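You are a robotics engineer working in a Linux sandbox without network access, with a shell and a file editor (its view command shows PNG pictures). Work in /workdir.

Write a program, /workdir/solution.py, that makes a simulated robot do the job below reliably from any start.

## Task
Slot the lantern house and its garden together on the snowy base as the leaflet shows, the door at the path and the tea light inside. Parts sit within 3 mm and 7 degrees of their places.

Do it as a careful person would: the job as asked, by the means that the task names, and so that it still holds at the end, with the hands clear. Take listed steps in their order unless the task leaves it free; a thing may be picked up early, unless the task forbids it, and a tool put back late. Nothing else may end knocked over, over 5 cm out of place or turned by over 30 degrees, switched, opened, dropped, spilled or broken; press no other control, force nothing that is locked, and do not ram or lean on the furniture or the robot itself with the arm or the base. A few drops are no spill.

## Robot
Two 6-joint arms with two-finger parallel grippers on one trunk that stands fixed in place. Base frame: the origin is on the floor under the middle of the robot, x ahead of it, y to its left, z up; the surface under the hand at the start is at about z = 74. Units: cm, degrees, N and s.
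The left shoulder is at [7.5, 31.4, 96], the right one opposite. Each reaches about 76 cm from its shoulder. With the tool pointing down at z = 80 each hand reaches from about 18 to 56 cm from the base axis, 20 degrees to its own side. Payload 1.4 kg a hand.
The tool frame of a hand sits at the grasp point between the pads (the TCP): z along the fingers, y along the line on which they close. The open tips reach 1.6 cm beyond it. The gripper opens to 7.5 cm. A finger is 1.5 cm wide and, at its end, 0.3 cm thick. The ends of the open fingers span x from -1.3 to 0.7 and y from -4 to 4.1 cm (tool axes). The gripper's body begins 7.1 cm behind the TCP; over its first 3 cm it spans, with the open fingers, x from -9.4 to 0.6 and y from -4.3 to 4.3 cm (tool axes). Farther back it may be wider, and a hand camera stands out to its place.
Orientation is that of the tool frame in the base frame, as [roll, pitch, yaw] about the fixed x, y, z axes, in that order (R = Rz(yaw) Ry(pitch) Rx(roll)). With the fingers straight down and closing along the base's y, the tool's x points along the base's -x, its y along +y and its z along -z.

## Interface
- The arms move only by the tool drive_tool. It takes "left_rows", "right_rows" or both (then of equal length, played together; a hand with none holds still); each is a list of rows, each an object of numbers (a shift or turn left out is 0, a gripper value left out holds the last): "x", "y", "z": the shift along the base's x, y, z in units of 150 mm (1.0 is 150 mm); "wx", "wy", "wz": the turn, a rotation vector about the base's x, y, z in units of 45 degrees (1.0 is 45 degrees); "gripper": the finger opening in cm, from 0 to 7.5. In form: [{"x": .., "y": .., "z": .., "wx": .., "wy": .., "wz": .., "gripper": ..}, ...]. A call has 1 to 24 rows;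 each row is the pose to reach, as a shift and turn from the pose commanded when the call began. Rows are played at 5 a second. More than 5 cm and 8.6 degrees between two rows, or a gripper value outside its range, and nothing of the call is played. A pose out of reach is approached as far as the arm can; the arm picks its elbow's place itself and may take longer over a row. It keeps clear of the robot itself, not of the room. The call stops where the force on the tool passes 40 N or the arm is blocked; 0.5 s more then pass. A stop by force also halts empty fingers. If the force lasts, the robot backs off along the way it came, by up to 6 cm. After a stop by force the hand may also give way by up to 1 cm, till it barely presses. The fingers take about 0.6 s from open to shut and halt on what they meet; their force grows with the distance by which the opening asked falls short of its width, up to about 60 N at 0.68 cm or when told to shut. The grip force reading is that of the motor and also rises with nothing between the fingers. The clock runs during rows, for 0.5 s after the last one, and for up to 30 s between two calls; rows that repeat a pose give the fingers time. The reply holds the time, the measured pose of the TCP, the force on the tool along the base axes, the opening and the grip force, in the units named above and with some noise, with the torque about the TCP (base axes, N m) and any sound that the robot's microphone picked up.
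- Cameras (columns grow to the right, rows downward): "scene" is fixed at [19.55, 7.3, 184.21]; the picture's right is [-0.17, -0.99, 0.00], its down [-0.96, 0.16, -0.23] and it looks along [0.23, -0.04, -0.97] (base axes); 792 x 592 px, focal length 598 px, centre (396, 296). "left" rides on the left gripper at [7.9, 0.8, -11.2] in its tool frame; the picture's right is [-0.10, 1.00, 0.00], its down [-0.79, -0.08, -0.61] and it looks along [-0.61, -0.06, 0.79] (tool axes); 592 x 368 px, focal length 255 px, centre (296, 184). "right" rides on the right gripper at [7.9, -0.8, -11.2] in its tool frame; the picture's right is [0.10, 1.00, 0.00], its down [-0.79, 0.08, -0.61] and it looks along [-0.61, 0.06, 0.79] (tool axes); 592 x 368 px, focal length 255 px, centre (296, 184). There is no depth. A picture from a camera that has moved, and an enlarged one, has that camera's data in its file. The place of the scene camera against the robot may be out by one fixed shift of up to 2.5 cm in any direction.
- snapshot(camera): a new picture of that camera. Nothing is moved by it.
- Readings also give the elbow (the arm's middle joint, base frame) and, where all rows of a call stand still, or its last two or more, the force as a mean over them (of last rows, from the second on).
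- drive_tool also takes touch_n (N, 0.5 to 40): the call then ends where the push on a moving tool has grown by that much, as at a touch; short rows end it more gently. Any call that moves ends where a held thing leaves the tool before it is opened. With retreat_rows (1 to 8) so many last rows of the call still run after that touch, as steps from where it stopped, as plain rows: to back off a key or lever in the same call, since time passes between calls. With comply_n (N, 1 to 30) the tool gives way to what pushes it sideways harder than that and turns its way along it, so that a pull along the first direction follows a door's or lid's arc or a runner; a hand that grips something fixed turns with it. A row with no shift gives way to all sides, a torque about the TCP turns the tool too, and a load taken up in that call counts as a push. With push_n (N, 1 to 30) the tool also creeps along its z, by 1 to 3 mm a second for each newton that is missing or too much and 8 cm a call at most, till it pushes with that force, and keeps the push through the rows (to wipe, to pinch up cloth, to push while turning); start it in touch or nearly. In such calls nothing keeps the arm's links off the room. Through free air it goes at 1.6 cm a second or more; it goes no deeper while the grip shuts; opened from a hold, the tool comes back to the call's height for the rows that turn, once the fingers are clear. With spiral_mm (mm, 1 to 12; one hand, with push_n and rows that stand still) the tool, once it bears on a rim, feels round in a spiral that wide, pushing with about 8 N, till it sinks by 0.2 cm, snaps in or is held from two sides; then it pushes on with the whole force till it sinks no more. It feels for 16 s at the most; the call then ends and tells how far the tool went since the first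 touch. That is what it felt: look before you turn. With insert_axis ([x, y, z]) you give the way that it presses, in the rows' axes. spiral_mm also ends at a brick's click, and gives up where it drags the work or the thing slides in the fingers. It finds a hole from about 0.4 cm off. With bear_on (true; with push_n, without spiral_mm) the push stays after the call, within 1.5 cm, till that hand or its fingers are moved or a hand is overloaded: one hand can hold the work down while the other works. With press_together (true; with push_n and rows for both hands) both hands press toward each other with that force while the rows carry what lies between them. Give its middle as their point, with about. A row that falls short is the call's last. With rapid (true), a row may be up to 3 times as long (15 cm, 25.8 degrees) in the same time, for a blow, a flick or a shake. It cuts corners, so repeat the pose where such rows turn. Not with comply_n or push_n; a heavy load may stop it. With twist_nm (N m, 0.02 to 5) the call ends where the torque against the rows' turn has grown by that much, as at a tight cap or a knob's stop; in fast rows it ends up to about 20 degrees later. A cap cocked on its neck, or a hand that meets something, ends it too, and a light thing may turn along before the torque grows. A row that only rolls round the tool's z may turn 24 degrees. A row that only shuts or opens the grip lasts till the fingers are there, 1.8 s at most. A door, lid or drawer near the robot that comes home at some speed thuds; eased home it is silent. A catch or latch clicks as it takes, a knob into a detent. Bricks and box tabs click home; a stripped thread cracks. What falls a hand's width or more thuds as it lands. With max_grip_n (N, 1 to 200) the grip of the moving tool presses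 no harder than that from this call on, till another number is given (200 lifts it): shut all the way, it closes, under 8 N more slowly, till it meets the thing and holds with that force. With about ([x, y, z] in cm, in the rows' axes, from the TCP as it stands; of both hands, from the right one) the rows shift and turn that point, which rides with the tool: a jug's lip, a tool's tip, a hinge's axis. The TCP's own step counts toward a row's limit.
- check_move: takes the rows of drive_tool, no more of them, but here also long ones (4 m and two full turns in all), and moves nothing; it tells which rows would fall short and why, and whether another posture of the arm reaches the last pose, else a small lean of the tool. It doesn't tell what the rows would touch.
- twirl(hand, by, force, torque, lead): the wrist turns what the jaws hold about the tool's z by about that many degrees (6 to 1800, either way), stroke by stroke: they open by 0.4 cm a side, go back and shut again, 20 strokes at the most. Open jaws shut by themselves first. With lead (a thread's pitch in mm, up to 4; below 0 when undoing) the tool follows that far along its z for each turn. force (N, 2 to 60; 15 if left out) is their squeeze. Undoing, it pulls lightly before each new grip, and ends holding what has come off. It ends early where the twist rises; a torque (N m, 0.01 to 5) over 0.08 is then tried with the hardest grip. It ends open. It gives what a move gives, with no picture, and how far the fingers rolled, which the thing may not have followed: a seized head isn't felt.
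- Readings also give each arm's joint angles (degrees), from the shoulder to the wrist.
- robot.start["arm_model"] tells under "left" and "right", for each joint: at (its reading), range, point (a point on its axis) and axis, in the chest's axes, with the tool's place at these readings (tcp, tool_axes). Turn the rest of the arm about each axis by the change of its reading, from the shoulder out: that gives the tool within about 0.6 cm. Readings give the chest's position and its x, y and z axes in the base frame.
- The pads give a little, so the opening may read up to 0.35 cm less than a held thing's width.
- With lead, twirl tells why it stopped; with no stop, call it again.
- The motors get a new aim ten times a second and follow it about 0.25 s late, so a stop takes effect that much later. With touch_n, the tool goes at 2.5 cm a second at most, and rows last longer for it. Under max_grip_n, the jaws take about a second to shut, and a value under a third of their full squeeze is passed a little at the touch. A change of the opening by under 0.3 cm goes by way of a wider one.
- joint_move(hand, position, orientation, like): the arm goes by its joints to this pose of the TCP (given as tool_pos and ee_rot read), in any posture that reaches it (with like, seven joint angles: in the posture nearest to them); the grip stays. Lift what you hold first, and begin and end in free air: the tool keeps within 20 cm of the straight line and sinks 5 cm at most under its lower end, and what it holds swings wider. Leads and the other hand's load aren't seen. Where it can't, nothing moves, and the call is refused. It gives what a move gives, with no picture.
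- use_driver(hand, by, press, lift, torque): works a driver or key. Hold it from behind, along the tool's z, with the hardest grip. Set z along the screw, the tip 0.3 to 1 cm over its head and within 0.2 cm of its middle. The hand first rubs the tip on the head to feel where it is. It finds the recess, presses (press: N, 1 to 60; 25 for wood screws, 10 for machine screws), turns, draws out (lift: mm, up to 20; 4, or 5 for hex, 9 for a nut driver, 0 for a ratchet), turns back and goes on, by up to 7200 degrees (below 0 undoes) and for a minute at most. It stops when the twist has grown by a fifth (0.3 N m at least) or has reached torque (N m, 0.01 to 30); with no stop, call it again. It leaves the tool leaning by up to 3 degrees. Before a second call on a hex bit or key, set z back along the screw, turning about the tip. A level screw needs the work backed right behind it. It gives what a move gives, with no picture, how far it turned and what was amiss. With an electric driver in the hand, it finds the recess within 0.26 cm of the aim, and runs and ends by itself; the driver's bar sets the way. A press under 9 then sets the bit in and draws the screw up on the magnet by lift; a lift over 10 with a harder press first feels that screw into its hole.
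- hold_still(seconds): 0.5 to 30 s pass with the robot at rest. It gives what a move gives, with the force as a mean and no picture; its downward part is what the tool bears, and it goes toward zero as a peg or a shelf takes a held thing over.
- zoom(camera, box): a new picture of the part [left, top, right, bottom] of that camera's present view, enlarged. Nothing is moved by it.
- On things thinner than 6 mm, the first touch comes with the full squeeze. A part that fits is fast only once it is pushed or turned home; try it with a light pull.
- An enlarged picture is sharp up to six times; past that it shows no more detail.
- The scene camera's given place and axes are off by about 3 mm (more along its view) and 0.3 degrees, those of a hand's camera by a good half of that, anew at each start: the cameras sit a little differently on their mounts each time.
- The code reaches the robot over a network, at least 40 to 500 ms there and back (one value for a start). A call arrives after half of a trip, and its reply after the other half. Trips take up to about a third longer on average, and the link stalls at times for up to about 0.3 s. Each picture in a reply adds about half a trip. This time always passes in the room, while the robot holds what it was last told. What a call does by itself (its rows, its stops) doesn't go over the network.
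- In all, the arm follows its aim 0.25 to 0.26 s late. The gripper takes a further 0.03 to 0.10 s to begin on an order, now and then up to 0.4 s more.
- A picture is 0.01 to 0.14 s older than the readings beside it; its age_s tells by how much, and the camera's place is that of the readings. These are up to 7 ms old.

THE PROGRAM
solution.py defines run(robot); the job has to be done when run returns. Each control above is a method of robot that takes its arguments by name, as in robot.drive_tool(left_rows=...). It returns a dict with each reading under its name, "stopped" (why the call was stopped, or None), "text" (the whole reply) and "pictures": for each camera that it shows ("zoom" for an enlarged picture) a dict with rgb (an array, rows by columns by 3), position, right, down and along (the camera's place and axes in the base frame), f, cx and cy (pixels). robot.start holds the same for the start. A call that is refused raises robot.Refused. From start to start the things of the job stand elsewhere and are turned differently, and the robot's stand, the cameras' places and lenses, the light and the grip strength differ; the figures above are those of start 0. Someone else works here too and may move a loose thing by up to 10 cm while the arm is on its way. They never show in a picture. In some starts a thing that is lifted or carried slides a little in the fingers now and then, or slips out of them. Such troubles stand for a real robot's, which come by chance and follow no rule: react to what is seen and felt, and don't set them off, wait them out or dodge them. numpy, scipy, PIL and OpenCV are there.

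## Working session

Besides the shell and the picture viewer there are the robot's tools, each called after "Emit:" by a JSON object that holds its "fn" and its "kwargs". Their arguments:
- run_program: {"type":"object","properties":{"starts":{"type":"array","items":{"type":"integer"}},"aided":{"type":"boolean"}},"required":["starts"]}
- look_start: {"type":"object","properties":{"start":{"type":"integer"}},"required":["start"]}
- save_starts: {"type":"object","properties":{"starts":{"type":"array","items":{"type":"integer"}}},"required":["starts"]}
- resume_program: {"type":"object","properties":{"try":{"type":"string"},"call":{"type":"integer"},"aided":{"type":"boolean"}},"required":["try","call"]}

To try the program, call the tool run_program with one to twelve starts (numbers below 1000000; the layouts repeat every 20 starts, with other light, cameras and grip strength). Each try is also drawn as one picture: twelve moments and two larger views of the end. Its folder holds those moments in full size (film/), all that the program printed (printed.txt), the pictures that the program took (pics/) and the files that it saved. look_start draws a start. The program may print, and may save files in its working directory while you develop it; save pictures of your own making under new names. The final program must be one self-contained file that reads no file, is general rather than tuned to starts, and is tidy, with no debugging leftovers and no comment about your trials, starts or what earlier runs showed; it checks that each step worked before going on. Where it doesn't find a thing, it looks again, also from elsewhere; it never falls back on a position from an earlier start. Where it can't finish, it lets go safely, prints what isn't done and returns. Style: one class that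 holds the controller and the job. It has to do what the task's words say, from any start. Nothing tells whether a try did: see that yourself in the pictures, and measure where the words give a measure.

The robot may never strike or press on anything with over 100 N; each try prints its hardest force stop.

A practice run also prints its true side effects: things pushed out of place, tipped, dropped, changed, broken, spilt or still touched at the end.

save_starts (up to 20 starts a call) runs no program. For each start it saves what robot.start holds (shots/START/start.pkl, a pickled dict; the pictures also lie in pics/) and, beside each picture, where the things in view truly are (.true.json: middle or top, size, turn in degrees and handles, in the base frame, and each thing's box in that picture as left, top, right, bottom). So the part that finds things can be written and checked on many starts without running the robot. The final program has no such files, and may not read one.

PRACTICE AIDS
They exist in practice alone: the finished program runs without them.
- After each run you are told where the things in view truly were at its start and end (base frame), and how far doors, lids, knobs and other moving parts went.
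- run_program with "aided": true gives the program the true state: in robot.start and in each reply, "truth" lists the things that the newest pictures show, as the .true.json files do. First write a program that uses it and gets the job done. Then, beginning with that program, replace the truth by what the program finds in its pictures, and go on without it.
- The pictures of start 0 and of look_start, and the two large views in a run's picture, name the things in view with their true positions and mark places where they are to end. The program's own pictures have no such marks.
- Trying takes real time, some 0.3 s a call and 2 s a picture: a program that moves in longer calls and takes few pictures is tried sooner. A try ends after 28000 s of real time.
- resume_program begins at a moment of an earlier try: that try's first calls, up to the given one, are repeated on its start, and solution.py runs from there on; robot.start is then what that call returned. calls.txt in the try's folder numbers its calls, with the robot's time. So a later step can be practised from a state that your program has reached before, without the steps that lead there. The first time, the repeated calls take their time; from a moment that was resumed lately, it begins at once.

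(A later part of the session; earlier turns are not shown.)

```bash
cd /workdir; cat src/c_vision.py
```

```text
# --------------------------------------------------------------------------------------- vision

OPPONENT = np.array([[0.2, 0.2, 0.2], [1, -1, 0], [-0.35, -0.35, 0.7]], np.float32).T
RANDOM = np.random.default_rng(0)


def thing(name, model=None, pose=None, parent=None):
    """A frame in the world, with or without a shape. Its pose counts from its parent."""
    pose = np.eye(4) if pose is None else pose
    return Record(name=name, shape=model, pose=pose, parent=parent, share=0.0, amount=0.0, flat=False)


def world(item):
    return item.pose if item.parent is None else world(item.parent) @ item.pose


def rides_on(item, carrier):
    return item is carrier or (item.parent is not None and rides_on(item.parent, carrier))


def camera_pose(picture):
    pose = shift(*picture['position'])
    axes = np.array([picture['right'], picture['down'], picture['along']], float).T
    pose[:3, :3] = Rotation.from_matrix(axes).as_matrix()
    return pose


def make_view(picture, camera):
    rgb = np.asarray(picture['rgb'], np.float32)
    return Record(camera=camera, f=picture['f'], centre=np.array([picture['cx'], picture['cy']], float), rgb=rgb,
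                  size=np.array(rgb.shape[1::-1]), image=cv2.GaussianBlur(rgb @ OPPONENT, (0, 0), 0.7),
                  slopes={}, enlarged=None)


def to_pixels(view, points):
    """Points in the camera's axes as pixels."""
    return view.centre + view.f * points[..., :2] / np.maximum(points[..., 2:], 0.5)


def project(view, points):
    return to_pixels(view, apply(inv(world(view.camera)), points))


def rays(view, pixels):
    """Directions in the camera's axes, of depth 1."""
    return np.concatenate([(pixels - view.centre) / view.f, np.ones(pixels.shape[:-1] + (1,))], -1)


def on_level(view, pixels, z):
    """Where the pixels' rays meet a horizontal plane."""
    pose = world(view.camera)
    directions = rays(view, np.asarray(pixels, float)) @ pose[:3, :3].T
    return pose[:3, 3] + directions * (z - pose[2, 3]) / np.minimum(directions[..., 2:], -1e-3)


def cast(view, things, pixels):
    """Depth, thing and shaded colour that the model shows at these pixels."""
    directions, camera = rays(view, pixels), world(view.camera)
    depth, owner = np.full(len(pixels), np.inf), np.full(len(pixels), -1)
    colour = np.tile(np.array(OAK, float), (len(pixels), 1))
    for index, item in enumerate(things):
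        pose = world(item)
        local = inv(pose) @ camera
        origin, ways = local[:3, 3], directions @ local[:3, :3].T + 1e-9
        box = (np.stack([item.shape.low, item.shape.high])[:, None] - origin) / ways
        near = np.flatnonzero(np.maximum(box.min(0).max(1), 0) <= np.minimum(box.max(0).min(1), depth))
        if not len(near):
            continue
        planes, starts = item.shape.drawn
        slope = (planes[:, :3] @ ways[near].T).astype(np.float32)
        reach = -(planes[:, :3] @ origin + planes[:, 3])[:, None].astype(np.float32) / np.where(slope == 0, 1e-9, slope)
        entry = np.where(slope < 0, reach, -np.inf)
        enter = np.maximum.reduceat(entry, starts)
        leave = np.minimum.reduceat(np.where(slope < 0, np.inf, reach), starts)
        enter = np.where((enter < leave) & (enter > 0.5), enter, np.inf)
        piece, first = enter.argmin(0), enter.min(0)
        hit = first < depth[near]
        of_piece = np.repeat(np.arange(len(starts)), np.diff(np.r_[starts, len(planes)]))
        face = np.where(of_piece[:, None] == piece[hit], entry[:, hit], -np.inf).argmax(0)
        shade = 0.7 + 0.3 * (planes[face, :3] @ pose[2, :3])
        depth[near[hit]], owner[near[hit]] = first[hit], index
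        colour[near[hit]] = item.shape.colours[face] * shade[:, None]
    return depth, owner, colour


def edge_on(view, item):
    way = (inv(world(item)) @ world(view.camera))[:3, 3] - (item.shape.low + item.shape.high) / 2
    return item.flat and abs(way[1]) < 0.2 * norm(way)


def edge_samples(view, things, wanted, spacing=7.0):
    """Points on the wanted things' visible edges, with the change of colour to expect across them.
    Between faces of one colour the light decides which is the brighter, so the change may go either way."""
    camera, found = inv(world(view.camera)), []
    for index, item in enumerate(things):
        if not any(item is w for w in wanted):
            continue
        pose = camera @ world(item)
        ends = item.shape.edges
        pieces = np.ceil(norm(ends[:, 1] - ends[:, 0], axis=1) / 3).astype(int)
        edge = np.repeat(np.arange(len(ends)), pieces)
        rank = np.arange(len(edge)) - np.repeat(np.cumsum(pieces) - pieces, pieces)
        span = (ends[edge, 1] - ends[edge, 0]) / pieces[edge, None]
        start = ends[edge, 0] + span * rank[:, None]
        a, b = apply(pose, start), apply(pose, start + span)
        line = to_pixels(view, b) - to_pixels(view, a)
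        length = norm(line, axis=1)
        count = np.where((np.minimum(a[:, 2], b[:, 2]) > 3) & (length > 2.5), np.ceil(length / spacing), 0).astype(int)
        edge = np.repeat(np.arange(len(start)), count)
        along = (np.arange(len(edge)) - np.repeat(np.cumsum(count) - count, count) + 0.5) / count[edge]
        points = start[edge] + span[edge] * along[:, None]
        seen = apply(pose, points)
        pixels = to_pixels(view, seen)
        keep = ((pixels > 3) & (pixels < view.size - 3)).all(1)
        if view.enlarged is not None:
            keep &= ((pixels < view.enlarged[:2]) | (pixels > view.enlarged[2:])).any(1)
        normal = line[edge, ::-1] * (1, -1) / length[edge, None]
        weight = np.minimum(length[edge] / count[edge] / spacing, 1)
        found.append(np.c_[np.full(len(edge), index), points, pixels, normal, seen[:, 2], weight][keep])
    rows = np.vstack(found) if found else np.zeros((0, 10))
    cell = np.c_[rows[:, 0], np.floor(rows[:, 4:6] / 1.5), np.round(abs(rows[:, 6]) * 4), np.floor(rows[:, 8] * 2)]
    rows = rows[np.unique(cell, axis=0, return_index=True)[1]]
    rows = rows[cast(view, things, rows[:, 4:6])[0] > rows[:, 8] - 0.06]
    beside = rows[:, 4:6] + np.array([-1.3, -0.4, 0.4, 1.3])[:, None, None] * rows[:, 6:8]
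    depth, owner, colour = (a.reshape((4, len(rows)) + a.shape[1:]) for a in cast(view, things, beside.reshape(-1, 2)))
    contrast = (colour[2] + colour[3] - colour[0] - colour[1]) / 2 @ OPPONENT
    masked = ((owner != rows[:, 0]) & (depth < rows[:, 8] - 0.5)).any(0)
    either = (colour_angle(colour, colour[0]) < 0.01).all(0)
    outline = np.ptp(np.minimum(depth[1:3], 200), axis=0) > 0.4
    keep = ((norm(contrast, axis=1) > 9) | either & outline) & (owner == rows[:, 0]).any(0) & ~masked
    contrast[either] = np.maximum(abs(contrast[either]), (25, 0, 0))
    rows = rows[keep]
    trusted = np.array([not edge_on(view, item) for item in things])[rows[:, 0].astype(int)]
    return Record(owner=rows[:, 0].astype(int), points=rows[:, 1:4], pixels=rows[:, 4:6], normal=rows[:, 6:8],
                  depth=rows[:, 8], weight=rows[:, 9], contrast=contrast[keep], either=either[keep], trusted=trusted)


def sample_image(image, pixels):
    flat = (pixels.reshape(-1, pixels.shape[-2], 2) - 0.5).astype(np.float32)
    values = cv2.remap(image, flat[..., 0], flat[..., 1], cv2.INTER_LINEAR, borderMode=cv2.BORDER_REPLICATE)
    return values.reshape(pixels.shape[:-1] + (-1,))


def likeness(change, contrast, either):
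    """How strong a change of colour is in the expected way, and from 0 to 1 how well it agrees."""
    size = norm(contrast, axis=-1)
    along = (change * contrast).sum(-1) / size
    along = np.maximum(along, -along * either)
    return along, along / (along + 0.25 * size + 3) * (along / (norm(change, axis=-1) + 1e-3)) ** 2


def edge_peaks(view, samples, reach):
    """The likeliest edges across each sample: their offsets in pixels and their merits."""
    steps = np.arange(-reach - 2, reach + 3.0)
    line = samples.pixels[:, None] + steps[:, None] * samples.normal[:, None]
    tangent = samples.normal[:, None, ::-1] * (1, -1)
    profile = sum(sample_image(view.image, line + k * tangent) for k in (-1.5, 0, 1.5)) / 3
    change = (profile[:, 2:] - profile[:, :-2]) * 1.5
    strength, merit = likeness(change, samples.contrast[:, None], samples.either[:, None])
    before, here, after = strength[:, :-2], strength[:, 1:-1], strength[:, 2:]
    merit = merit[:, 1:-1] * ((here >= before) & (here > after))
    offset = steps[2:-2] + np.clip(0.5 * (before - after) / np.minimum(before - 2 * here + after, -1e-6), -0.5, 0.5)
    best = np.argsort(-merit, axis=1)[:, :4]
    return np.take_along_axis(offset, best, 1), np.take_along_axis(merit, best, 1)


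def placed(things, samples):
    poses = np.array([world(item) for item in things])[samples.owner]
    return np.einsum('nij,nj->ni', poses[:, :3, :3], samples.points) + poses[:, :3, 3]


def carried(view, things, samples, item):
    """For each sample: 1 if it moves with the frame, -1 if the camera does, 0 if both or neither."""
    riders = np.array([rides_on(other, item) for other in things], float)
    return riders[samples.owner] - rides_on(view.camera, item)


def freedom(item, spread, pivot=None):
    """How far a frame may be off, in the pivot's axes: standard deviations of its shift and turn, or a covariance."""
    pivot = np.eye(4) if pivot is None else inv(world(item)) @ pivot
    root = np.linalg.cholesky(spread) if np.ndim(spread) == 2 else np.diag(np.maximum(spread, 1e-3))
    return Record(item=item, pivot=tidy(pivot), root=root, expected=item.pose @ pivot)


def nudge(free, step):
    free.item.pose = tidy(free.item.pose @ free.pivot @ from_vector(step) @ inv(free.pivot))


def linearised(view, things, samples, freedoms):
    """How far each sample has moved across its edge, and the derivative by the frames' poses."""
    points, camera = placed(things, samples), world(view.camera)
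    seen = apply(inv(camera), points)
    moved = ((to_pixels(view, seen) - samples.pixels) * samples.normal).sum(1)
    pull = np.c_[samples.normal, -(samples.normal * seen[:, :2]).sum(1) / seen[:, 2]] * (view.f / seen[:, 2:])
    columns = []
    for free in freedoms:
        pose = world(free.item) @ free.pivot
        way = pull @ camera[:3, :3].T @ pose[:3, :3]
        lever = np.radians(np.cross(apply(inv(pose), points), way))
        columns.append(np.c_[way, lever] * carried(view, things, samples, free.item)[:, None])
    return moved, np.hstack(columns)


def refine(views, things, wanted, freedoms, reaches=(10, 4)):
    """Fits the free frames to the edges. Notes on each wanted thing the amount of its edges in view and the
    share that agree. Returns the covariance of the frames."""
    root = block_diag(*[free.root for free in freedoms])
    stiffness = np.linalg.inv(root @ root.T)
    for reach in reaches:
        sets = [(view, edge_samples(view, things, wanted)) for view in views]
        sets = [(view, samples, *edge_peaks(view, samples, reach)) for view, samples in sets if len(samples.owner)]
        for width in np.r_[np.geomspace(reach * 0.6, 1.0, 7), 1.0]:
            normal = stiffness
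            gradient = -stiffness @ np.concatenate([to_vector(inv(free.expected) @ free.item.pose @ free.pivot)
                                                    for free in freedoms])
            agree, total = np.zeros(len(things)), np.zeros(len(things))
            for view, samples, offsets, merits in sets:
                moved, jacobian = linearised(view, things, samples, freedoms)
                noise = np.hypot(0.7, 0.012 * view.f / samples.depth)
                loose = norm(jacobian @ root, axis=1)
                scale = np.hypot(noise, np.minimum(width, 2 * loose))[:, None]
                miss = offsets - moved[:, None]
                votes = merits ** 2 / (1 + (miss / scale) ** 2 / 2) ** 2
                best = votes.argmax(1)[:, None]
                miss, vote, merit = (np.take_along_axis(a, best, 1)[:, 0] for a in (miss, votes, merits))
                weight = vote * samples.weight * samples.trusted / noise ** 2
                normal = normal + jacobian.T @ (jacobian * weight[:, None])
                gradient += jacobian.T @ (weight * miss)
                good = (merit > 0.25) & (abs(miss) < 1 + noise)
                agree += np.bincount(samples.owner, samples.weight * good, len(things))
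                total += np.bincount(samples.owner, samples.weight, len(things))
            for free, change in zip(freedoms, np.linalg.solve(normal, gradient).reshape(-1, 6)):
                nudge(free, change)
    for item, good, amount in zip(things, agree, total):
        if any(item is other for other in wanted):
            item.share, item.amount = good / max(amount, 1e-6), amount
    return np.linalg.inv(normal)


def slopes(view, blur):
    if blur not in view.slopes:
        smooth = cv2.GaussianBlur(view.image, (0, 0), blur)
        view.slopes[blur] = [np.ascontiguousarray(g * 2.5 * blur, np.float32) for g in np.gradient(smooth, axis=(1, 0))]
    return view.slopes[blur]


def search(view, things, wanted, free, count=500):
    """Moves one frame, within its freedom, to where the edges agree best. Returns their mean likeness."""
    samples = edge_samples(view, things, wanted)
    sign = carried(view, things, samples, free.item)
    chosen = RANDOM.permutation(np.flatnonzero(sign * samples.trusted))
    chosen = chosen[np.argsort(-samples.weight[chosen] * RANDOM.uniform(0.2, 1, len(chosen)))[:240]]
    if len(chosen) < 6:
        return 0.0
    pose = world(free.item) @ free.pivot
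    points, to_camera = apply(inv(pose), placed(things, samples)[chosen]), inv(world(view.camera)) @ pose
    normal, contrast = samples.normal[chosen].astype(np.float32), samples.contrast[chosen].astype(np.float32)
    jacobian = linearised(view, things, samples, [free])[1][chosen] @ free.root
    stretch, axes = np.linalg.eigh(jacobian.T @ jacobian / len(chosen))
    stretch = np.sqrt(np.maximum(stretch, 1e-9))
    width, best = stretch.max(), np.zeros((1, 6))
    while True:
        steps = RANDOM.normal(size=(count, 6)) * np.minimum(1, width / stretch) @ axes.T
        steps[:len(best)] = 0
        tries = best[np.arange(count) % len(best)] + steps
        moves = from_vector(tries @ free.root.T)
        pixels = to_pixels(view, apply(to_camera @ (moves if sign[chosen[0]] > 0 else inv(moves)), points))
        across, down = slopes(view, 2.0 ** int(np.clip(np.log2(width / 2), 0, 3)))
        change = sample_image(across, pixels) * normal[:, :1] + sample_image(down, pixels) * normal[:, 1:]
        inside = ((pixels > 0) & (pixels < view.size)).all(-1)
        merit = np.where(inside, likeness(change, contrast, samples.either[chosen])[1], 0.12).mean(1)
        merit -= 0.002 * (tries ** 2).sum(1)
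        best = tries[np.argsort(-merit)[:12]]
        if width < 2.5:
            nudge(free, free.root @ best[0])
            return merit.max()
        width /= 1.8


def colour_angle(a, b):
    cos = (a * np.asarray(b, float)).sum(-1) / (norm(a, axis=-1) * norm(b, axis=-1) + 1e-6)
    return np.arccos(np.clip(cos, -1, 1))


def balanced_colours(view):
    """Every other pixel with its colour, balanced so that the board has its usual one."""
    rgb = cv2.resize(view.rgb, None, fx=0.5, fy=0.5, interpolation=cv2.INTER_AREA)
    pixels = np.indices(rgb.shape[:2])[::-1].reshape(2, -1).T * 2 + 1.0
    rgb = rgb.reshape(-1, 3)
    board = colour_angle(rgb, TEAL) < 0.12
    return pixels, rgb * (TEAL / np.median(rgb[board], 0) if board.sum() > 200 else 1)


def spot_map(points, weights, cell=0.5, half=110):
    """Sums the weights on a level grid; returns it with the coordinate of each row and column."""
    edges = np.arange(-half, half + cell, cell)
    grid = np.histogram2d(points[:, 0], points[:, 1], (edges, edges), weights=weights)[0]
    return grid.astype(np.float32), edges[:-1] + cell / 2


def fit_board(view, free):
    """Moves the frame that carries the camera till the board's colour lies on the board and the table's beside it."""
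    pixels, rgb = balanced_colours(view)
    size = view.size[::-1] // 2
    teal, oak = (ndimage.binary_opening(((colour_angle(rgb, colour) < limit) & (rgb.sum(1) > 120)).reshape(size),
                                        iterations=2) for colour, limit in ((TEAL, 0.12), (OAK, 0.07)))
    if teal.sum() < 1500:
        return
    hull = cv2.convexHull(np.argwhere(teal)[:, ::-1].astype(np.int32))
    inside = cv2.fillConvexPoly(np.zeros(size, np.uint8), hull, 1) > 0
    outline = inside & ~ndimage.binary_erosion(inside)
    on_edge = ndimage.binary_dilation(teal) & ndimage.binary_dilation(oak & ~inside, iterations=4)
    pixels, on_edge, start = pixels[outline.ravel()], on_edge[outline], free.item.pose

    def misses(step):
        free.item.pose = start
        nudge(free, free.root @ step)
        outside = (abs(on_level(view, pixels, 0)[:, :2]) - BOARD_HALF).max(1)
        return np.r_[np.where(on_edge, outside, np.maximum(outside, 0)), 0.3 * step]

    rough = least_squares(misses, np.zeros(6), loss='soft_l1').x
    misses(least_squares(misses, rough, loss='cauchy', f_scale=0.4).x)


def sightings(view, things, item, blind, on_table):
    """The likeliest spots of the item: patches of its colour that the known things don't account for."""
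    pixels, rgb = balanced_colours(view)
    own = colour_angle(rgb, item.colour)
    candidate = (own < 0.11) & (rgb.sum(1) > 0.4 * sum(item.colour))
    pixels, rgb, own = pixels[candidate], rgb[candidate], own[candidate]
    _, owner, expected = cast(view, things, pixels)
    hidden = np.isin(owner, [i for i, other in enumerate(things) if any(other is b for b in blind)])
    size = item.shape.high - item.shape.low
    points = on_level(view, pixels, min(size[1:]) / 2)
    points = points[(own + 0.02 < colour_angle(rgb, expected)) & ~hidden]
    grid, axis = spot_map(points, (2 * norm(points - world(view.camera)[:3, 3], axis=1) / view.f) ** 2)
    width = max(size) / 1.5
    patch = (cv2.GaussianBlur(grid, (0, 0), width) - cv2.GaussianBlur(grid, (0, 0), 2 * width)) * 2 * np.pi * width ** 2
    peaks = np.argwhere((patch == ndimage.maximum_filter(patch, 7)) & (patch > 0.02 * max(size) ** 2))
    spots = axis[peaks[np.argsort(-patch[tuple(peaks.T)])]]
    return spots[on_table(np.c_[spots, np.zeros(len(spots))])][:3]


def middle(item):
    return apply(world(item), [(item.shape.low + item.shape.high) / 2])[0]


def corners_of(item):
    return apply(world(item), item.shape.corners)


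def lying(item, spot, yaw, rest):
    """The item's pose when it rests with its middle over the spot."""
    centre = apply(rest, [(item.shape.low + item.shape.high) / 2])[0]
    return planar(*spot, ground(np.asarray(spot)), yaw) @ shift(-centre[0], -centre[1]) @ rest


def as_it_lies(item):
    """The item's present tilt, as a rest."""
    pose = shift(*-world(item)[:3, 3]) @ world(item)
    return raised(pose, -apply(pose, item.shape.corners)[:, 2].min())


def settled(item):
    """The pose into which the item falls when it is let go on level ground."""
    turned = min((world(item) @ inv(rest) for rest in item.rests), key=tilt_of)
    return lying(item, middle(item)[:2], yaw_of(turned), inv(turned) @ world(item))


def upright_freedom(item, slide, rise, rock, spin):
    return freedom(item, [slide, slide, rise, rock, rock, spin], shift(*middle(item)))


def evidence(item):
    return item.amount * (2 * item.share - 1)


def recognise(views, things, item, spot):
    """Tries the item at the spot in all its rests and turns, and leaves it in the pose that fits best."""
    slide = 0.25 + 0.1 * max(item.shape.high - item.shape.low)
    trials = []
    for rest in item.rests:
        for yaw in item.turns:
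            item.pose = lying(item, spot, yaw, rest)
            merit = search(views[-1], things, [item], upright_freedom(item, slide, 0.2, item.rock, 10), 200)
            trials.append((merit, item.pose))
    fits = []
    for _, item.pose in sorted(trials, key=lambda trial: -trial[0])[:5]:
        search(views[-1], things, [item], upright_freedom(item, slide / 3, 0.2, item.rock, 4), 300)
        refine(views, things, [item], [upright_freedom(item, 0.5, 0.3, item.rock, 5)], (6, 4))
        fits.append((evidence(item), item.pose, item.share, item.amount))
    _, item.pose, item.share, item.amount = max(fits, key=lambda fit: fit[0])


def compare_twin(view, things, item):
    """Weighs the item's pose against the turned one that looks nearly the same, and keeps the likelier."""
    fits, start = [], item.pose
    for yaw in (0, item.twin):
        item.pose = start @ turn('z', yaw)
        search(view, things, [item], upright_freedom(item, 0.3, 0.15, 2, 3), 300)
        refine([view], things, [item], [upright_freedom(item, 0.4, 0.2, 2, 3)], (6, 4))
        fits.append((evidence(item), item.pose, item.share, item.amount))
    lead = item.lead + fits[0][0] - fits[1][0]
    item.lead, (_, item.pose, item.share, item.amount) = abs(lead), fits[int(lead < 0)]


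def zoom_box(view, points):
    """The part of the picture, in its own proportions, that holds the points."""
    pixels = project(view, points).clip(0, view.size)
    size = view.size * np.clip(((pixels.max(0) - pixels.min(0) + 16) / view.size).max(), 1 / 5.5, 0.6)
    corner = np.clip((pixels.max(0) + pixels.min(0) - size) / 2, 0, view.size - size)
    return [int(value) for value in (*corner, *(corner + size))]
```

```bash
cd /workdir; cat src/d_job.py src/e_control.py
```

```text
# -------------------------------------------------------------------------------------- the job

def grasps(*families):
    """Tool poses in a part's axes. A family is (fingertip spots with a cost each, headings, tilts, width, slack)."""
    rows = [(x, y, z, heading, tilt, width, slack, cost)
            for spots, headings, tilts, width, slack in families
            for x, y, z, cost in spots for heading in headings for tilt in tilts]
    x, y, z, heading, tilt, width, slack, cost = np.array(rows).T
    return Record(poses=hand_pose(x, y, z, heading, tilt) @ shift(z=-FINGERTIP), width=width,
                  opening=np.minimum(width + slack, 7.5), cost=cost)


TILTS = (-10, 0, 10, 20, 30, 40, 47)
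ALONG, ACROSS, ALL_ROUND = (0, 180), (90, -90), range(0, 360, 15)


def plate_grasps(z, *offsets, edges=None):
    """By the faces; or else by the edges, given as a height and a width."""
    spots = [(0, 0, z, 0)] + [(side * x, 0, z, 0.5 * x) for x in offsets for side in (1, -1)]
    across = [([(0, 0, edges[0], 3)], ACROSS, TILTS, edges[1], 1.4)] if edges else []
    return grasps((spots, ALONG, TILTS, PLY, 1.4), *across)


def pointed_grasps():
    """The fingers must pass beside the other half, or else hold the tip alone."""
    beside = [([(side * (0.98 + 1.6 * np.tan(np.radians(tilt))), 0, 5.0, 0)], [heading], [tilt], PLY, 1.4)
              for side, heading in zip((1, -1), ALONG) for tilt in (0, 10)]
    tip = [([(0, 0, 7.0 + 0.25 * np.sin(np.radians(tilt)), 1)], ALONG, [tilt], PLY, 1.4) for tilt in TILTS[1:]]
    return grasps(*beside, *tip)


def part(name, model, holds, colour, rests, rock=3.0, turns=range(0, 360, 30), twin=None, pose=None):
    """A thing to be fitted. It can lie in each of the rests, turned any way, and rocked by about so many degrees.
    Turned by its twin angle it looks nearly the same; its lead tells how sure its turn is."""
    item = thing(name, model, pose)
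    item.grasps, item.colour, item.rests, item.rock, item.turns = holds, colour, rests, rock, turns
    item.known, item.flat, item.twin, item.lead = pose is not None, name in RACKS, twin, 0.0
    return item


def make_parts():
    flat = [shift(z=PLY / 2) @ turn('x', 90)]
    kinds = {'door wall': (wall_shape(True), plate_grasps(4.6, 1.5), RED),
             'window wall': (wall_shape(False), plate_grasps(4.6, 1.5), RED),
             'gable': (gable_shape(), plate_grasps(7.0), BEIGE),
             'tabbed half': (tabbed_tree_shape(), plate_grasps(5.7), GREEN),
             'pointed half': (pointed_tree_shape(), pointed_grasps(), GREEN),
             'snowman': (snowman_shape(), plate_grasps(4.3, edges=(5.45, 1.2)), WHITE),
             'fence': (fence_shape(), plate_grasps(2.2, 1.2, edges=(2.2, 6.68)), TAN)}
    parts = [part(name, *kind, flat, pose=planar(x, y, 0, yaw))
             for name, (x, y, yaw, _) in RACKS.items() for key, kind in kinds.items() if name.endswith(key)]
    ring = [([(0, RING_Y, 0.1 + 0.6 * np.sin(np.radians(tilt)), 0)], ALL_ROUND, [tilt], 4.3, 2.0) for tilt in TILTS[1:]]
    crest = [(-0.3, 0, 5.4, 0), (-1.7, 0, 5.4, 0.5), (-3.2, 0, 5.4, 1.5), (3.7, 0, 5.4, 3)]
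    return parts + [
        part('base', base_shape(), grasps(*ring), WHITE, [shift(z=BASE_HEIGHT)], 0.01),
        part('roof', roof_shape(), grasps((crest, ALONG, TILTS, PLY, 1.8),
                                          ([(-1.6, 0, 5.6, 3)], ACROSS, TILTS, 5.1, 1.6),
                                          ([(3.73, 0, 5.6, 4)], ACROSS, TILTS, 1.34, 1.4)), BROWN, [np.eye(4)], 4, twin=180),
        part('chimney', chimney_shape(), chimney_grasps(), RED,
             [np.eye(4), shift(z=1.25) @ turn('x', 88.5), shift(z=1.05) @ turn('y', 88.5)], twin=90),
        part('tea light', light_shape(), light_grasps(), WHITE, [np.eye(4)], 10, [0])]


def light_grasps():
    """The fingertips stay above the ring; the steep tilts are for a light that leans."""
    return grasps(*[([(0.4 * sin, 0, 0.7 + 0.45 * abs(sin), 0)], ALL_ROUND, [tilt], 3.6, 2.2)
                    for tilt in (-20, *TILTS, 60, 72) for sin in [np.sin(np.radians(tilt))]])


def chimney_grasps():
    """From the cap's end, and slanting from either side for one that lies."""
    slants = (-105, -90, -75, -60, -50, -44, 52, 62, 75, 90, 105, 120)
    return grasps(*[([(x, 0, 2.3, cost), (x, 0, 3.35, cost + 1)], headings, [tilt], width, 1.8)
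                    for headings, width, cost in ((ALONG, 2.6, 0), (ACROSS, 2.2, 0.5))
                    for tilt in TILTS + slants for x in [0.5 * np.sign(tilt) * (tilt in slants)]])


def step(name, seat, turns, entry, supports=(), on='base'):
    """A part's seat, the turns that leave it the same, and the height over it at which the joint begins."""
    seats = (seat[..., None, :, :] @ turn('z', np.array(turns))).reshape(-1, 4, 4)
    return Record(name=name, seats=seats, entry=entry, supports=supports, on=on)


def slot(name):
    return shift(*SLOTS[name][:2], -1)


WALLS, GABLES = ('door wall', 'window wall'), ('first gable', 'second gable')
ROOF_SEAT = shift(0, RING_Y, 9.2 - ROOF_INSIDE)
STEPS = [step('tea light', shift(y=RING_Y), ALL_ROUND, 0.5),
         step('door wall', slot('door wall'), ALONG, 1.0),
         step('window wall', slot('window wall'), ALONG, 1.0),
         step('first gable', shift(-3.6, RING_Y), ACROSS, 5.6, WALLS),
         step('second gable', shift(3.6, RING_Y), ACROSS, 5.6, WALLS),
         step('roof', ROOF_SEAT, [0], 1.5, GABLES),
         step('chimney', shift(CHIMNEY_X, 0, ROOF_RIDGE - 1.2), ALONG, 2.0, on='roof'),
         step('first tabbed half', slot('left'), ALONG, 1.0),
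         step('second tabbed half', slot('right'), ALONG, 1.0),
         step('first pointed half', raised(slot('left'), 1), ACROSS, 6.8, ['first tabbed half']),
         step('second pointed half', raised(slot('right'), 1), ACROSS, 6.8, ['second tabbed half']),
         step('snowman', slot('snowman'), [0], 1.0),
         step('fence', slot('fence'), ALONG, 1.0)]

# ------------------------------------------------------------------------------- the controller

# What is unknown of each arm: its joints' zeros, their passing play, and the pose of its shoulder.
JOINT_ZEROS, JOINT_PLAY = [1.5, 1.0, 1.5, 3.5, 2.0, 2.0], [0.12, 0.12, 0.18, 0.25, 0.25, 0.15]
SHOULDER_POSE, STAND_POSE, JITTER = [1.2, 0.4, 0.6, 0.4, 0.9, 0.1], [20, 20, 10], np.repeat([0.03, 0.08], 3)
# Hand poses in the robot's frame, for the left side: x, y, z, heading, tilt.
PARK, AGAINST_WALL = (23, 47, 100, 0, 5), (30, 47, 102, 0, 30)
OUTLOOKS = [(26, 22, 100, -25, 0), (42, 20, 100, -10, 10), (30, 20, 99, -70, 0), (36, 12, 98, 45, 10)]
WATCH_POSTS = np.array([(x, y, 98) for x in (22, 30, 38, 46) for y in (2, 14, 26, 38, 50)])
GRIP_FORCE, TOUCH, LET_GO, STRETCHED, NO_WAY = 35, 7, 1.1, 25, 1e3
FUMBLES = [(0, 0), (0, 0), (0, 0.12), (0, -0.12), (0.12, 0), (-0.12, 0)]
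FITS, MISFITS, SURE_LEAD = 0.55, 0.3, 12


class Builder:
    """Holds the robot, what is known of the things around it, and the job."""

    def __init__(self, robot):
        self.robot, self.reply = robot, robot.start
        self.errors = np.r_[-ARM_REACH, np.zeros(38)]
        self.doubt = np.diag(np.square(STAND_POSE + 2 * (JOINT_ZEROS + JOINT_PLAY + SHOULDER_POSE)))
        self.board, self.trunk = thing('board', board_shape()), thing('trunk', trunk_shape())
        self.leaflet = thing('leaflet', leaflet_shape(), shift(20, 0, TABLE_Z))
        self.parts = {item.name: item for item in make_parts()}
        self.base = self.parts['base']
        self.arms = [self.make_arm(hand, 3 + 18 * i) for i, hand in enumerate(SIDE)]
        self.frames = {**self.parts, 'board': self.board}
        self.update_arms()

    def make_arm(self, hand, first):
        tool = thing(hand + ' hand', hand_shape())
        mount = inv(self.reading(hand)) @ camera_pose(self.reply['pictures'][hand])
        return Record(hand=hand, first=first, tool=tool, mount=mount, camera=thing('camera', None, mount, tool),
                      fingers=[thing('finger', finger_shape(side), parent=tool) for side in (1, -1)],
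                      command=self.reading(hand), read=self.reading(hand), gap=0.0, load=None, width=0.0, parked=False)

    # ---- where the hands truly are

    def reading(self, hand):
        pose = shift(*self.reply[hand + '_tool_pos'])
        pose[:3, :3] = Rotation.from_euler('xyz', self.reply[hand + '_ee_rot'], degrees=True).as_matrix()
        return pose

    @staticmethod
    def arm_errors(arm, errors):
        """The true place of the arm's foot, and what is to be added to its joint readings."""
        own = errors[..., arm.first:arm.first + 18]
        shoulder = shift(SHOULDER_X, SIDE[arm.hand] * SHOULDER_Y, SHOULDER_Z)
        stand = planar(errors[..., 0], errors[..., 1], -BOARD_OVER_FLOOR, errors[..., 2])
        return stand @ shoulder @ from_vector(own[..., 12:]) @ inv(shoulder), own[..., :6] + own[..., 6:12]

    def true_pose(self, arm, joints, errors=None):
        foot, offsets = self.arm_errors(arm, self.errors if errors is None else errors)
        return foot @ forward(arm.hand, joints + offsets)

    def joints_for(self, arm, poses):
        foot, offsets = self.arm_errors(arm, self.errors)
        return inverse(arm.hand, inv(foot) @ poses) - offsets

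    def margin(self, arm, poses):
        """Degrees to spare in the joints at these poses."""
        joints = self.joints_for(arm, poses)
        true_elbow = joints[..., 2] + self.arm_errors(arm, self.errors)[1][2]
        return np.minimum(joint_margin(joints), true_elbow - JOINT_LOW[2])

    def aim(self, arm):
        return self.true_pose(arm, inverse(arm.hand, arm.command))

    def update_arms(self):
        self.trunk.pose = planar(*self.errors[:2], -BOARD_OVER_FLOOR, self.errors[2])
        for arm in self.arms:
            arm.gap = self.reply[arm.hand + '_finger_gap']
            arm.tool.pose = self.true_pose(arm, inverse(arm.hand, arm.read))
            for finger, side in zip(arm.fingers, (1, -1)):
                finger.pose = shift(y=side * arm.gap / 2)

    def sensitivity(self, arm):
        """The predicted pose of the hand and its derivative by the errors."""
        steps = np.vstack([np.zeros(39), np.eye(39) * 0.01])
        poses = self.true_pose(arm, inverse(arm.hand, arm.read), self.errors + steps)
        return poses[0], to_vector(inv(poses[0]) @ poses[1:]).T / 0.01

    def hand_doubt(self, arm):
        slope = self.sensitivity(arm)[1]
        return slope @ self.doubt @ slope.T + np.diag(JITTER ** 2)

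    def learn(self, arm, covariance):
        """Corrects the arm's errors by the pose in which the hand has just been seen (a Kalman step)."""
        before = self.errors
        for _ in range(4):
            (predicted, slope), expected = self.sensitivity(arm), self.hand_doubt(arm)
            miss = to_vector(inv(predicted) @ arm.tool.pose) + slope @ (self.errors - before)
            gain = self.doubt @ slope.T @ np.linalg.inv(expected)
            self.errors = before + gain @ miss
        self.doubt = self.doubt - gain @ (expected - covariance) @ gain.T

    def forget_play(self, arm, distance):
        play, keep = np.arange(arm.first + 6, arm.first + 12), np.ones(39)
        keep[play] = np.exp(-0.1 - distance / 12)
        self.errors, self.doubt = self.errors * keep, self.doubt * np.outer(keep, keep)
        self.doubt[play, play] += (1 - keep[play] ** 2) * np.square(JOINT_PLAY)

    # ---- moving

    def call(self, arm, rows, **options):
        self.reply = self.robot.drive_tool(**{arm.hand + '_rows': rows}, **options)
        for each in self.arms:
            each.read = self.reading(each.hand)
        self.update_arms()
        return self.reply['stopped']

    def play(self, arm, joints, **options):
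        """Drives through these joint angles, one row each. Returns why it stopped, if it did."""
        commands = forward(arm.hand, joints)
        self.forget_play(arm, apart(arm.command, commands[-1])[0])
        arm.parked = False
        for chunk in np.array_split(commands, (len(commands) + 23) // 24):
            steps = np.c_[(chunk - arm.command)[:, :3, 3] / 15, to_vector(chunk @ inv(arm.command))[:, 3:] / 45]
            stopped = self.call(arm, [dict(zip(('x', 'y', 'z', 'wx', 'wy', 'wz'), row)) for row in steps.tolist()], **options)
            arm.command = arm.read if stopped or 'out of reach' in self.reply['text'] else chunk[-1]
            if arm.load and arm.gap < max(arm.width - 0.7, 0.08) or arm.load and 'left the tool' in (stopped or ''):
                item, arm.load = arm.load, None
                item.parent, item.known = None, False
                raise InterruptedError(f'the {item.name} slipped out of the fingers')
            if stopped:
                return stopped
        return None

    def move(self, arm, goal, step=1.0, **options):
        """Goes straight to a true pose, by that many cm a row."""
        start = self.aim(arm)
        joints = self.joints_for(arm, between(start, goal, row_shares(start, goal, step, 3 * step)))
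        return self.play(arm, joints.clip(JOINT_LOW, JOINT_HIGH), **options)

    def swing(self, arm, goal):
        """Goes evenly in the joints to these angles."""
        fine = np.linspace(inverse(arm.hand, arm.command), goal, 21)
        poses = forward(arm.hand, fine)
        distance, angle = apart(poses[:-1], poses[1:])
        count = int(np.ceil(20 * max(distance.max() / 3.0, angle.max() / 7.5, 1e-3)))
        if self.play(arm, np.linspace(fine[0], goal, count + 1)[1:]):
            raise InterruptedError(f'the {arm.hand} arm was stopped on its way')

    def set_fingers(self, arm, opening, force=GRIP_FORCE):
        return self.call(arm, [{'gripper': float(min(opening, 7.5))}], max_grip_n=force)

    def things(self):
        hands = [piece for arm in self.arms for piece in [arm.tool] + arm.fingers]
        return hands + [item for item in self.parts.values() if item.known] + [self.board, self.leaflet, self.trunk]

    def obstacles(self, arm, *besides):
        return [item for item in self.things()
                if not rides_on(item, arm.tool) and not any(item is other for other in besides)]

    @staticmethod
    def room(bodies, others):
        """The least gap between the bodies, each a shape with a series of poses, and the others or the table."""
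        gaps = [apply(poses, model.corners)[..., 2].min(1) - TABLE_Z for model, poses in bodies]
        gaps += [clearance(model, poses, other.shape, world(other)) for model, poses in bodies for other in others]
        return np.min(gaps, 0)

    @staticmethod
    def hand_bodies(arm, poses, gap):
        return [(arm.tool.shape, poses)] + [(finger.shape, poses @ shift(y=side * gap / 2))
                                            for finger, side in zip(arm.fingers, (1, -1))]

    def moving_bodies(self, arm, poses):
        load = [(arm.load.shape, poses @ arm.load.pose)] if arm.load else []
        return self.hand_bodies(arm, poses, arm.gap) + load

    def other(self, arm):
        return self.arms[arm is self.arms[0]]

    def within_limits(self, arm, poses):
        return self.joints_for(arm, poses).clip(JOINT_LOW + 1, JOINT_HIGH - 1)

    def travel(self, arm, goal, alone=True):
        """Takes the hand over everything in the way to a true pose, or as near to it as the arm reaches."""
        if alone:
            self.park(self.other(arm))
        ends = np.array([self.aim(arm), self.true_pose(arm, self.within_limits(arm, goal))])
        lowest = np.min([apply(poses, model.corners)[..., 2].min(1) for model, poses in self.moving_bodies(arm, ends)], 0)
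        near = norm(ends[0, :2, 3] - ends[1, :2, 3]) < 7 and apart(*ends)[1] < 20
        best = (-np.inf, None)
        for level in (0, 10.5, 14.5, 18, 22)[0 if near else 1:]:
            over = self.within_limits(arm, raised(ends, np.maximum(level - lowest, 0)))
            corners = np.array([inverse(arm.hand, arm.command), *over, self.within_limits(arm, goal)])
            poses = self.true_pose(arm, np.vstack([np.linspace(a, b, count) for a, b, count
                                                   in zip(corners, corners[1:], (6, 30, 6))]))
            gaps = self.room(self.moving_bodies(arm, poses), self.obstacles(arm))
            need = np.min([gap + 0.15 * apart(end, poses)[0] for gap, end in zip(gaps[[0, -1]], ends)], 0)
            best = max(best, ((gaps - np.minimum(need, 1.8)).min(), corners), key=lambda trial: trial[0])
            if best[0] > -0.3:
                break
        if best[0] < -1.5:
            raise InterruptedError(f'the {arm.hand} hand has no free way')
        for before, corner in zip(best[1], best[1][1:]):
            if abs(corner - before).max() > 0.3:
                self.swing(arm, corner)

    @staticmethod
    def own_side(arm, place):
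        """Joint angles for a place of the left hand, or for its mirror image."""
        x, y, z, heading, tilt = place
        return inverse(arm.hand, hand_pose(x, SIDE[arm.hand] * y, z, SIDE[arm.hand] * heading, tilt))

    def park(self, arm):
        if not arm.parked:
            self.travel(arm, self.true_pose(arm, self.own_side(arm, PARK)), alone=False)
            arm.parked = True

    # ---- looking

    def close_up(self, arm, view, points):
        box = zoom_box(view, points)
        return make_view(self.robot.zoom(camera=arm.hand, box=box)['pictures']['zoom'], arm.camera)

    def picture(self, arm):
        picture = self.robot.snapshot(camera=arm.hand)['pictures'][arm.hand]
        arm.read = camera_pose(picture) @ inv(arm.mount)
        self.update_arms()
        return make_view(picture, arm.camera)

    def fit_camera(self, arm):
        """Finds how the camera sits on the hand, from the outline of the fingers."""
        self.set_fingers(arm, 7.5)
        wide = self.picture(arm)
        views = [wide, self.close_up(arm, wide, apply(arm.tool.pose, [(0, -5, 1.6), (0, 5, 1.6)]))]
        things, free = [arm.tool] + arm.fingers, freedom(arm.camera, [0.25] * 3 + [0.2] * 3)
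        search(wide, things, arm.fingers, free, 1000)
        refine(views, things, arm.fingers, [free], (8, 4, 3))

    def landmarks(self):
        return [self.board] + [item for item in self.parts.values() if item.known]

    def loose_things(self):
        return [item for item in self.parts.values() if item.known and not item.parent and not self.in_rack(item)]

    @staticmethod
    def in_rack(item):
        return item.flat and not item.parent and tilt_of(item.pose) < 20

    def freedom_of(self, item, factor=1):
        if any(item is arm.load for arm in self.arms):
            spread = [0.1 * factor, 0.03, 0.1 * factor, 0.5, 1.5 * factor, 0.5]
            return freedom(item, spread, world(item.parent) @ shift(z=1.2))
        if item is self.base:
            return upright_freedom(item, 0.2 * factor, 0, 0, 0.7 * factor)
        if item.flat and tilt_of(world(item)) < 30:
            return freedom(item, np.array([0.06, 0.03, 0.12 if item.parent else 0.01, 1.0, 0.8, 0.5]) * factor)
        return upright_freedom(item, 0.2 * factor, 0.1 * factor, 1.5 * factor, 2.0 * factor)

    def register(self, arm, view, loose):
        """Fits the hand and the loose things to a wide view. Returns the hand's freedom, or None if nothing fits."""
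        things, wanted, doubt = self.things(), self.landmarks(), self.hand_doubt(arm)
        hand, vagueness = freedom(arm.tool, doubt), np.sqrt(np.trace(doubt[3:, 3:]))
        freedoms = [hand] + [self.freedom_of(item) for item in loose]
        if vagueness > 3:
            fit_board(view, hand)
        starts = [(free.item, free.item.pose) for free in freedoms]
        for attempt in range(6 if vagueness > 3 else 3):
            if attempt or vagueness > 0.8:
                spread = np.linalg.inv(np.linalg.inv(doubt * 4 ** attempt) + np.diag(np.repeat([1.5, 2.5], 3) ** -2))
                search(view, things, wanted, freedom(arm.tool, spread), 3000)
            hand.covariance = refine([view], things, wanted, freedoms, (8, 4))[:6, :6]
            agreed, amount = np.sum([(item.share * item.amount, item.amount) for item in wanted], 0)
            if agreed > 25 and max(agreed / amount, self.board.share - 0.08) > (0.62 if vagueness > 1.5 else 0.5):
                return hand
            for item, pose in starts:
                item.pose = pose
        self.update_arms()
        return None

    def look(self, arm, loose, points=None):
        """Takes a picture, and a close-up of the points, and fits the hand's pose and the loose things' to them.
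        Returns the wide view, or None if it shows too little that is known."""
        view = self.picture(arm)
        hand = self.register(arm, view, [item for item in loose if points is None or not item.parent])
        if hand is None:
            return None
        if points is not None:
            things, wanted = self.things(), self.landmarks()
            views, view.enlarged = [view, self.close_up(arm, view, points)], np.array(zoom_box(view, points))
            hand.covariance = refine(views, things, wanted, [hand] + [self.freedom_of(item) for item in loose])[:6, :6]
            for item in loose:
                if item.share < 0.65 and item.amount > 20 and not edge_on(view, item):
                    self.look_harder(views, item)
            view.enlarged = None
        self.learn(arm, hand.covariance)
        return view

    def look_harder(self, views, item):
        """Tries whether the item fits better a little way off."""
        best = (evidence(item) + 0.15 * item.amount, item.pose, item.share, item.amount)
        start = item.pose
        for factor in (3, 7):
            item.pose = start
            search(views[-1], self.things(), [item], self.freedom_of(item, factor), 1000)
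            refine(views, self.things(), [item], [self.freedom_of(item, 2)])
            if item.share > FITS:
                best = max(best, (evidence(item), item.pose, item.share, item.amount), key=lambda fit: fit[0])
        _, item.pose, item.share, item.amount = best

    def check(self, arm, loose, points):
        """A close look that must find the first of the loose things, and the base if that is among them, in place."""
        if self.look(arm, loose, points) is None:
            raise InterruptedError(f'the {arm.hand} camera did not find its bearings')
        for item in loose:
            if (item is loose[0] or item is self.base) and item.share < MISFITS and item.amount > 30:
                raise InterruptedError(f'the {item.name} is not where it was')

    def vantage(self, arm, item, pose):
        """The hand pose from which the camera best sees the face of the item at this pose."""
        points, busy = apply(pose, item.shape.skin[::4]), self.other(arm)
        spots = apply(self.trunk.pose, WATCH_POSTS * (1, SIDE[arm.hand], 1))
        wrist = apply(inv(self.trunk.pose) @ busy.tool.pose, [(0, 0, 0), (-4, 0, -20), (8, 0, -12)])
        aside = SIDE[arm.hand] * (apply(inv(self.trunk.pose), spots)[:, None, 1] - wrist[:, 1])
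        spots = spots[aside.min(1) > min(16, aside.min(1).max() - 1)]
        ways = points.mean(0) - spots
        headings = np.degrees(np.arctan2(ways[:, 1], ways[:, 0]))[:, None] + np.repeat([-30, -15, 0, 15, 30], 5)
        posts = hand_pose(*spots.T[..., None], headings, np.tile([0, 10, 20, 32, 45], 5))
        seen = apply(inv(posts @ arm.camera.pose), points.mean(0)[None])[..., 0, :]
        off_centre = norm((seen[..., :2] / seen[..., 2:] - (0, -0.38)) / (0.8, 0.25), axis=-1)
        costs = self.reach_cost(arm, posts, 0) / 20 + off_centre ** 4 / 20
        screens, best = [each for each in self.obstacles(arm) if each is not item], []
        for post, cost in zip(posts[np.arange(len(posts)), costs.argmin(1)], costs.min(1)):
            view = Record(camera=thing('camera', pose=post @ arm.camera.pose), f=1.0, centre=np.zeros(2))
            way = points.mean(0) - view.camera.pose[:3, 3]
            free = cast(view, screens, project(view, points))[0] > apply(inv(view.camera.pose), points)[:, 2] - 0.3
            facing = min(abs(way @ pose[:3, 1]) / norm(way), 0.6) if item.flat or item.twin == 180 else 0.6
            best.append((free.mean() * facing - norm(way) / 300 - cost, post))
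        return max(best, key=lambda trial: trial[0])[1]

    def watch(self, arm, item, pose):
        """Brings this hand to where it sees the item at this pose."""
        if arm.gap < 7:
            self.set_fingers(arm, 7.5)
        self.travel(arm, self.vantage(arm, item, pose), alone=False)

    def on_table(self, points):
        ahead = apply(inv(self.trunk.pose), points)[:, 0]
        before_leaflet = apply(inv(self.leaflet.pose), points)
        return ((ahead > 18.5) & (abs(points[:, 0]) < 35) & (abs(points[:, 1]) < 48)
                & ((before_leaflet[:, 0] < 0.5) | (abs(before_leaflet[:, 1]) > 21)))

    def detect(self, arm, view, item):
        """Searches the present view for a thing whose place is not known."""
        others = self.things()
        blind = [other for other in others if not any(other is mark for mark in self.landmarks())]
        for spot in sightings(view, others, item, blind, self.on_table):
            item.pose, item.lead, views = lying(item, spot, 0, item.rests[0]), 0.0, [view]
            if item is not self.base:
                reach = 0.8 * max(item.shape.high - item.shape.low)
                views.append(self.close_up(arm, view, middle(item) + reach * AROUND))
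            recognise(views, others + [item], item, spot)
            if item.share > 0.65 and item.amount > 45:
                item.known = True
                return

    def unsure(self, item):
        return item.twin and not item.parent and item.lead < SURE_LEAD

    def survey(self):
        """Looks over the table from several places, till every part has been found."""
        for count, (place, arm) in enumerate((place, arm) for place in OUTLOOKS for arm in self.arms):
            if not arm.load and arm.gap < 7:
                self.set_fingers(arm, 7.5)
            self.travel(arm, self.true_pose(arm, self.own_side(arm, place)))
            view = self.look(arm, self.loose_things())
            if view is None:
                self.doubt[:3, :3] += np.diag([2.0, 2.0, 3.0]) ** 2
                continue
            if evidence(self.leaflet) < 8:
                search(view, self.things(), [self.leaflet], freedom(self.leaflet, [2.5, 4, 0, 0, 0, 8]), 2000)
                refine([view], self.things(), [self.leaflet], [freedom(self.leaflet, [1, 1, 0, 0, 0, 2])])
            for item in self.loose_things():
                item.known = item.share > MISFITS or item.amount < 12
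            for item in self.parts.values():
                if not item.known:
                    self.detect(arm, view, item)
                if item.known and self.unsure(item) and item.amount > 12:
                    compare_twin(self.close_up(arm, view, corners_of(item)), self.things(), item)
            if count >= 3 and all(item.known and not self.unsure(item) for item in self.parts.values()):
                return

    def get_ready(self):
        """Spreads the arms, and finds how the cameras sit."""
        for arm in self.arms:
            self.swing(arm, np.r_[self.own_side(arm, PARK)[0], inverse(arm.hand, arm.command)[1:]])
        for arm in self.arms:
            self.swing(arm, self.own_side(arm, AGAINST_WALL))
            self.fit_camera(arm)
```

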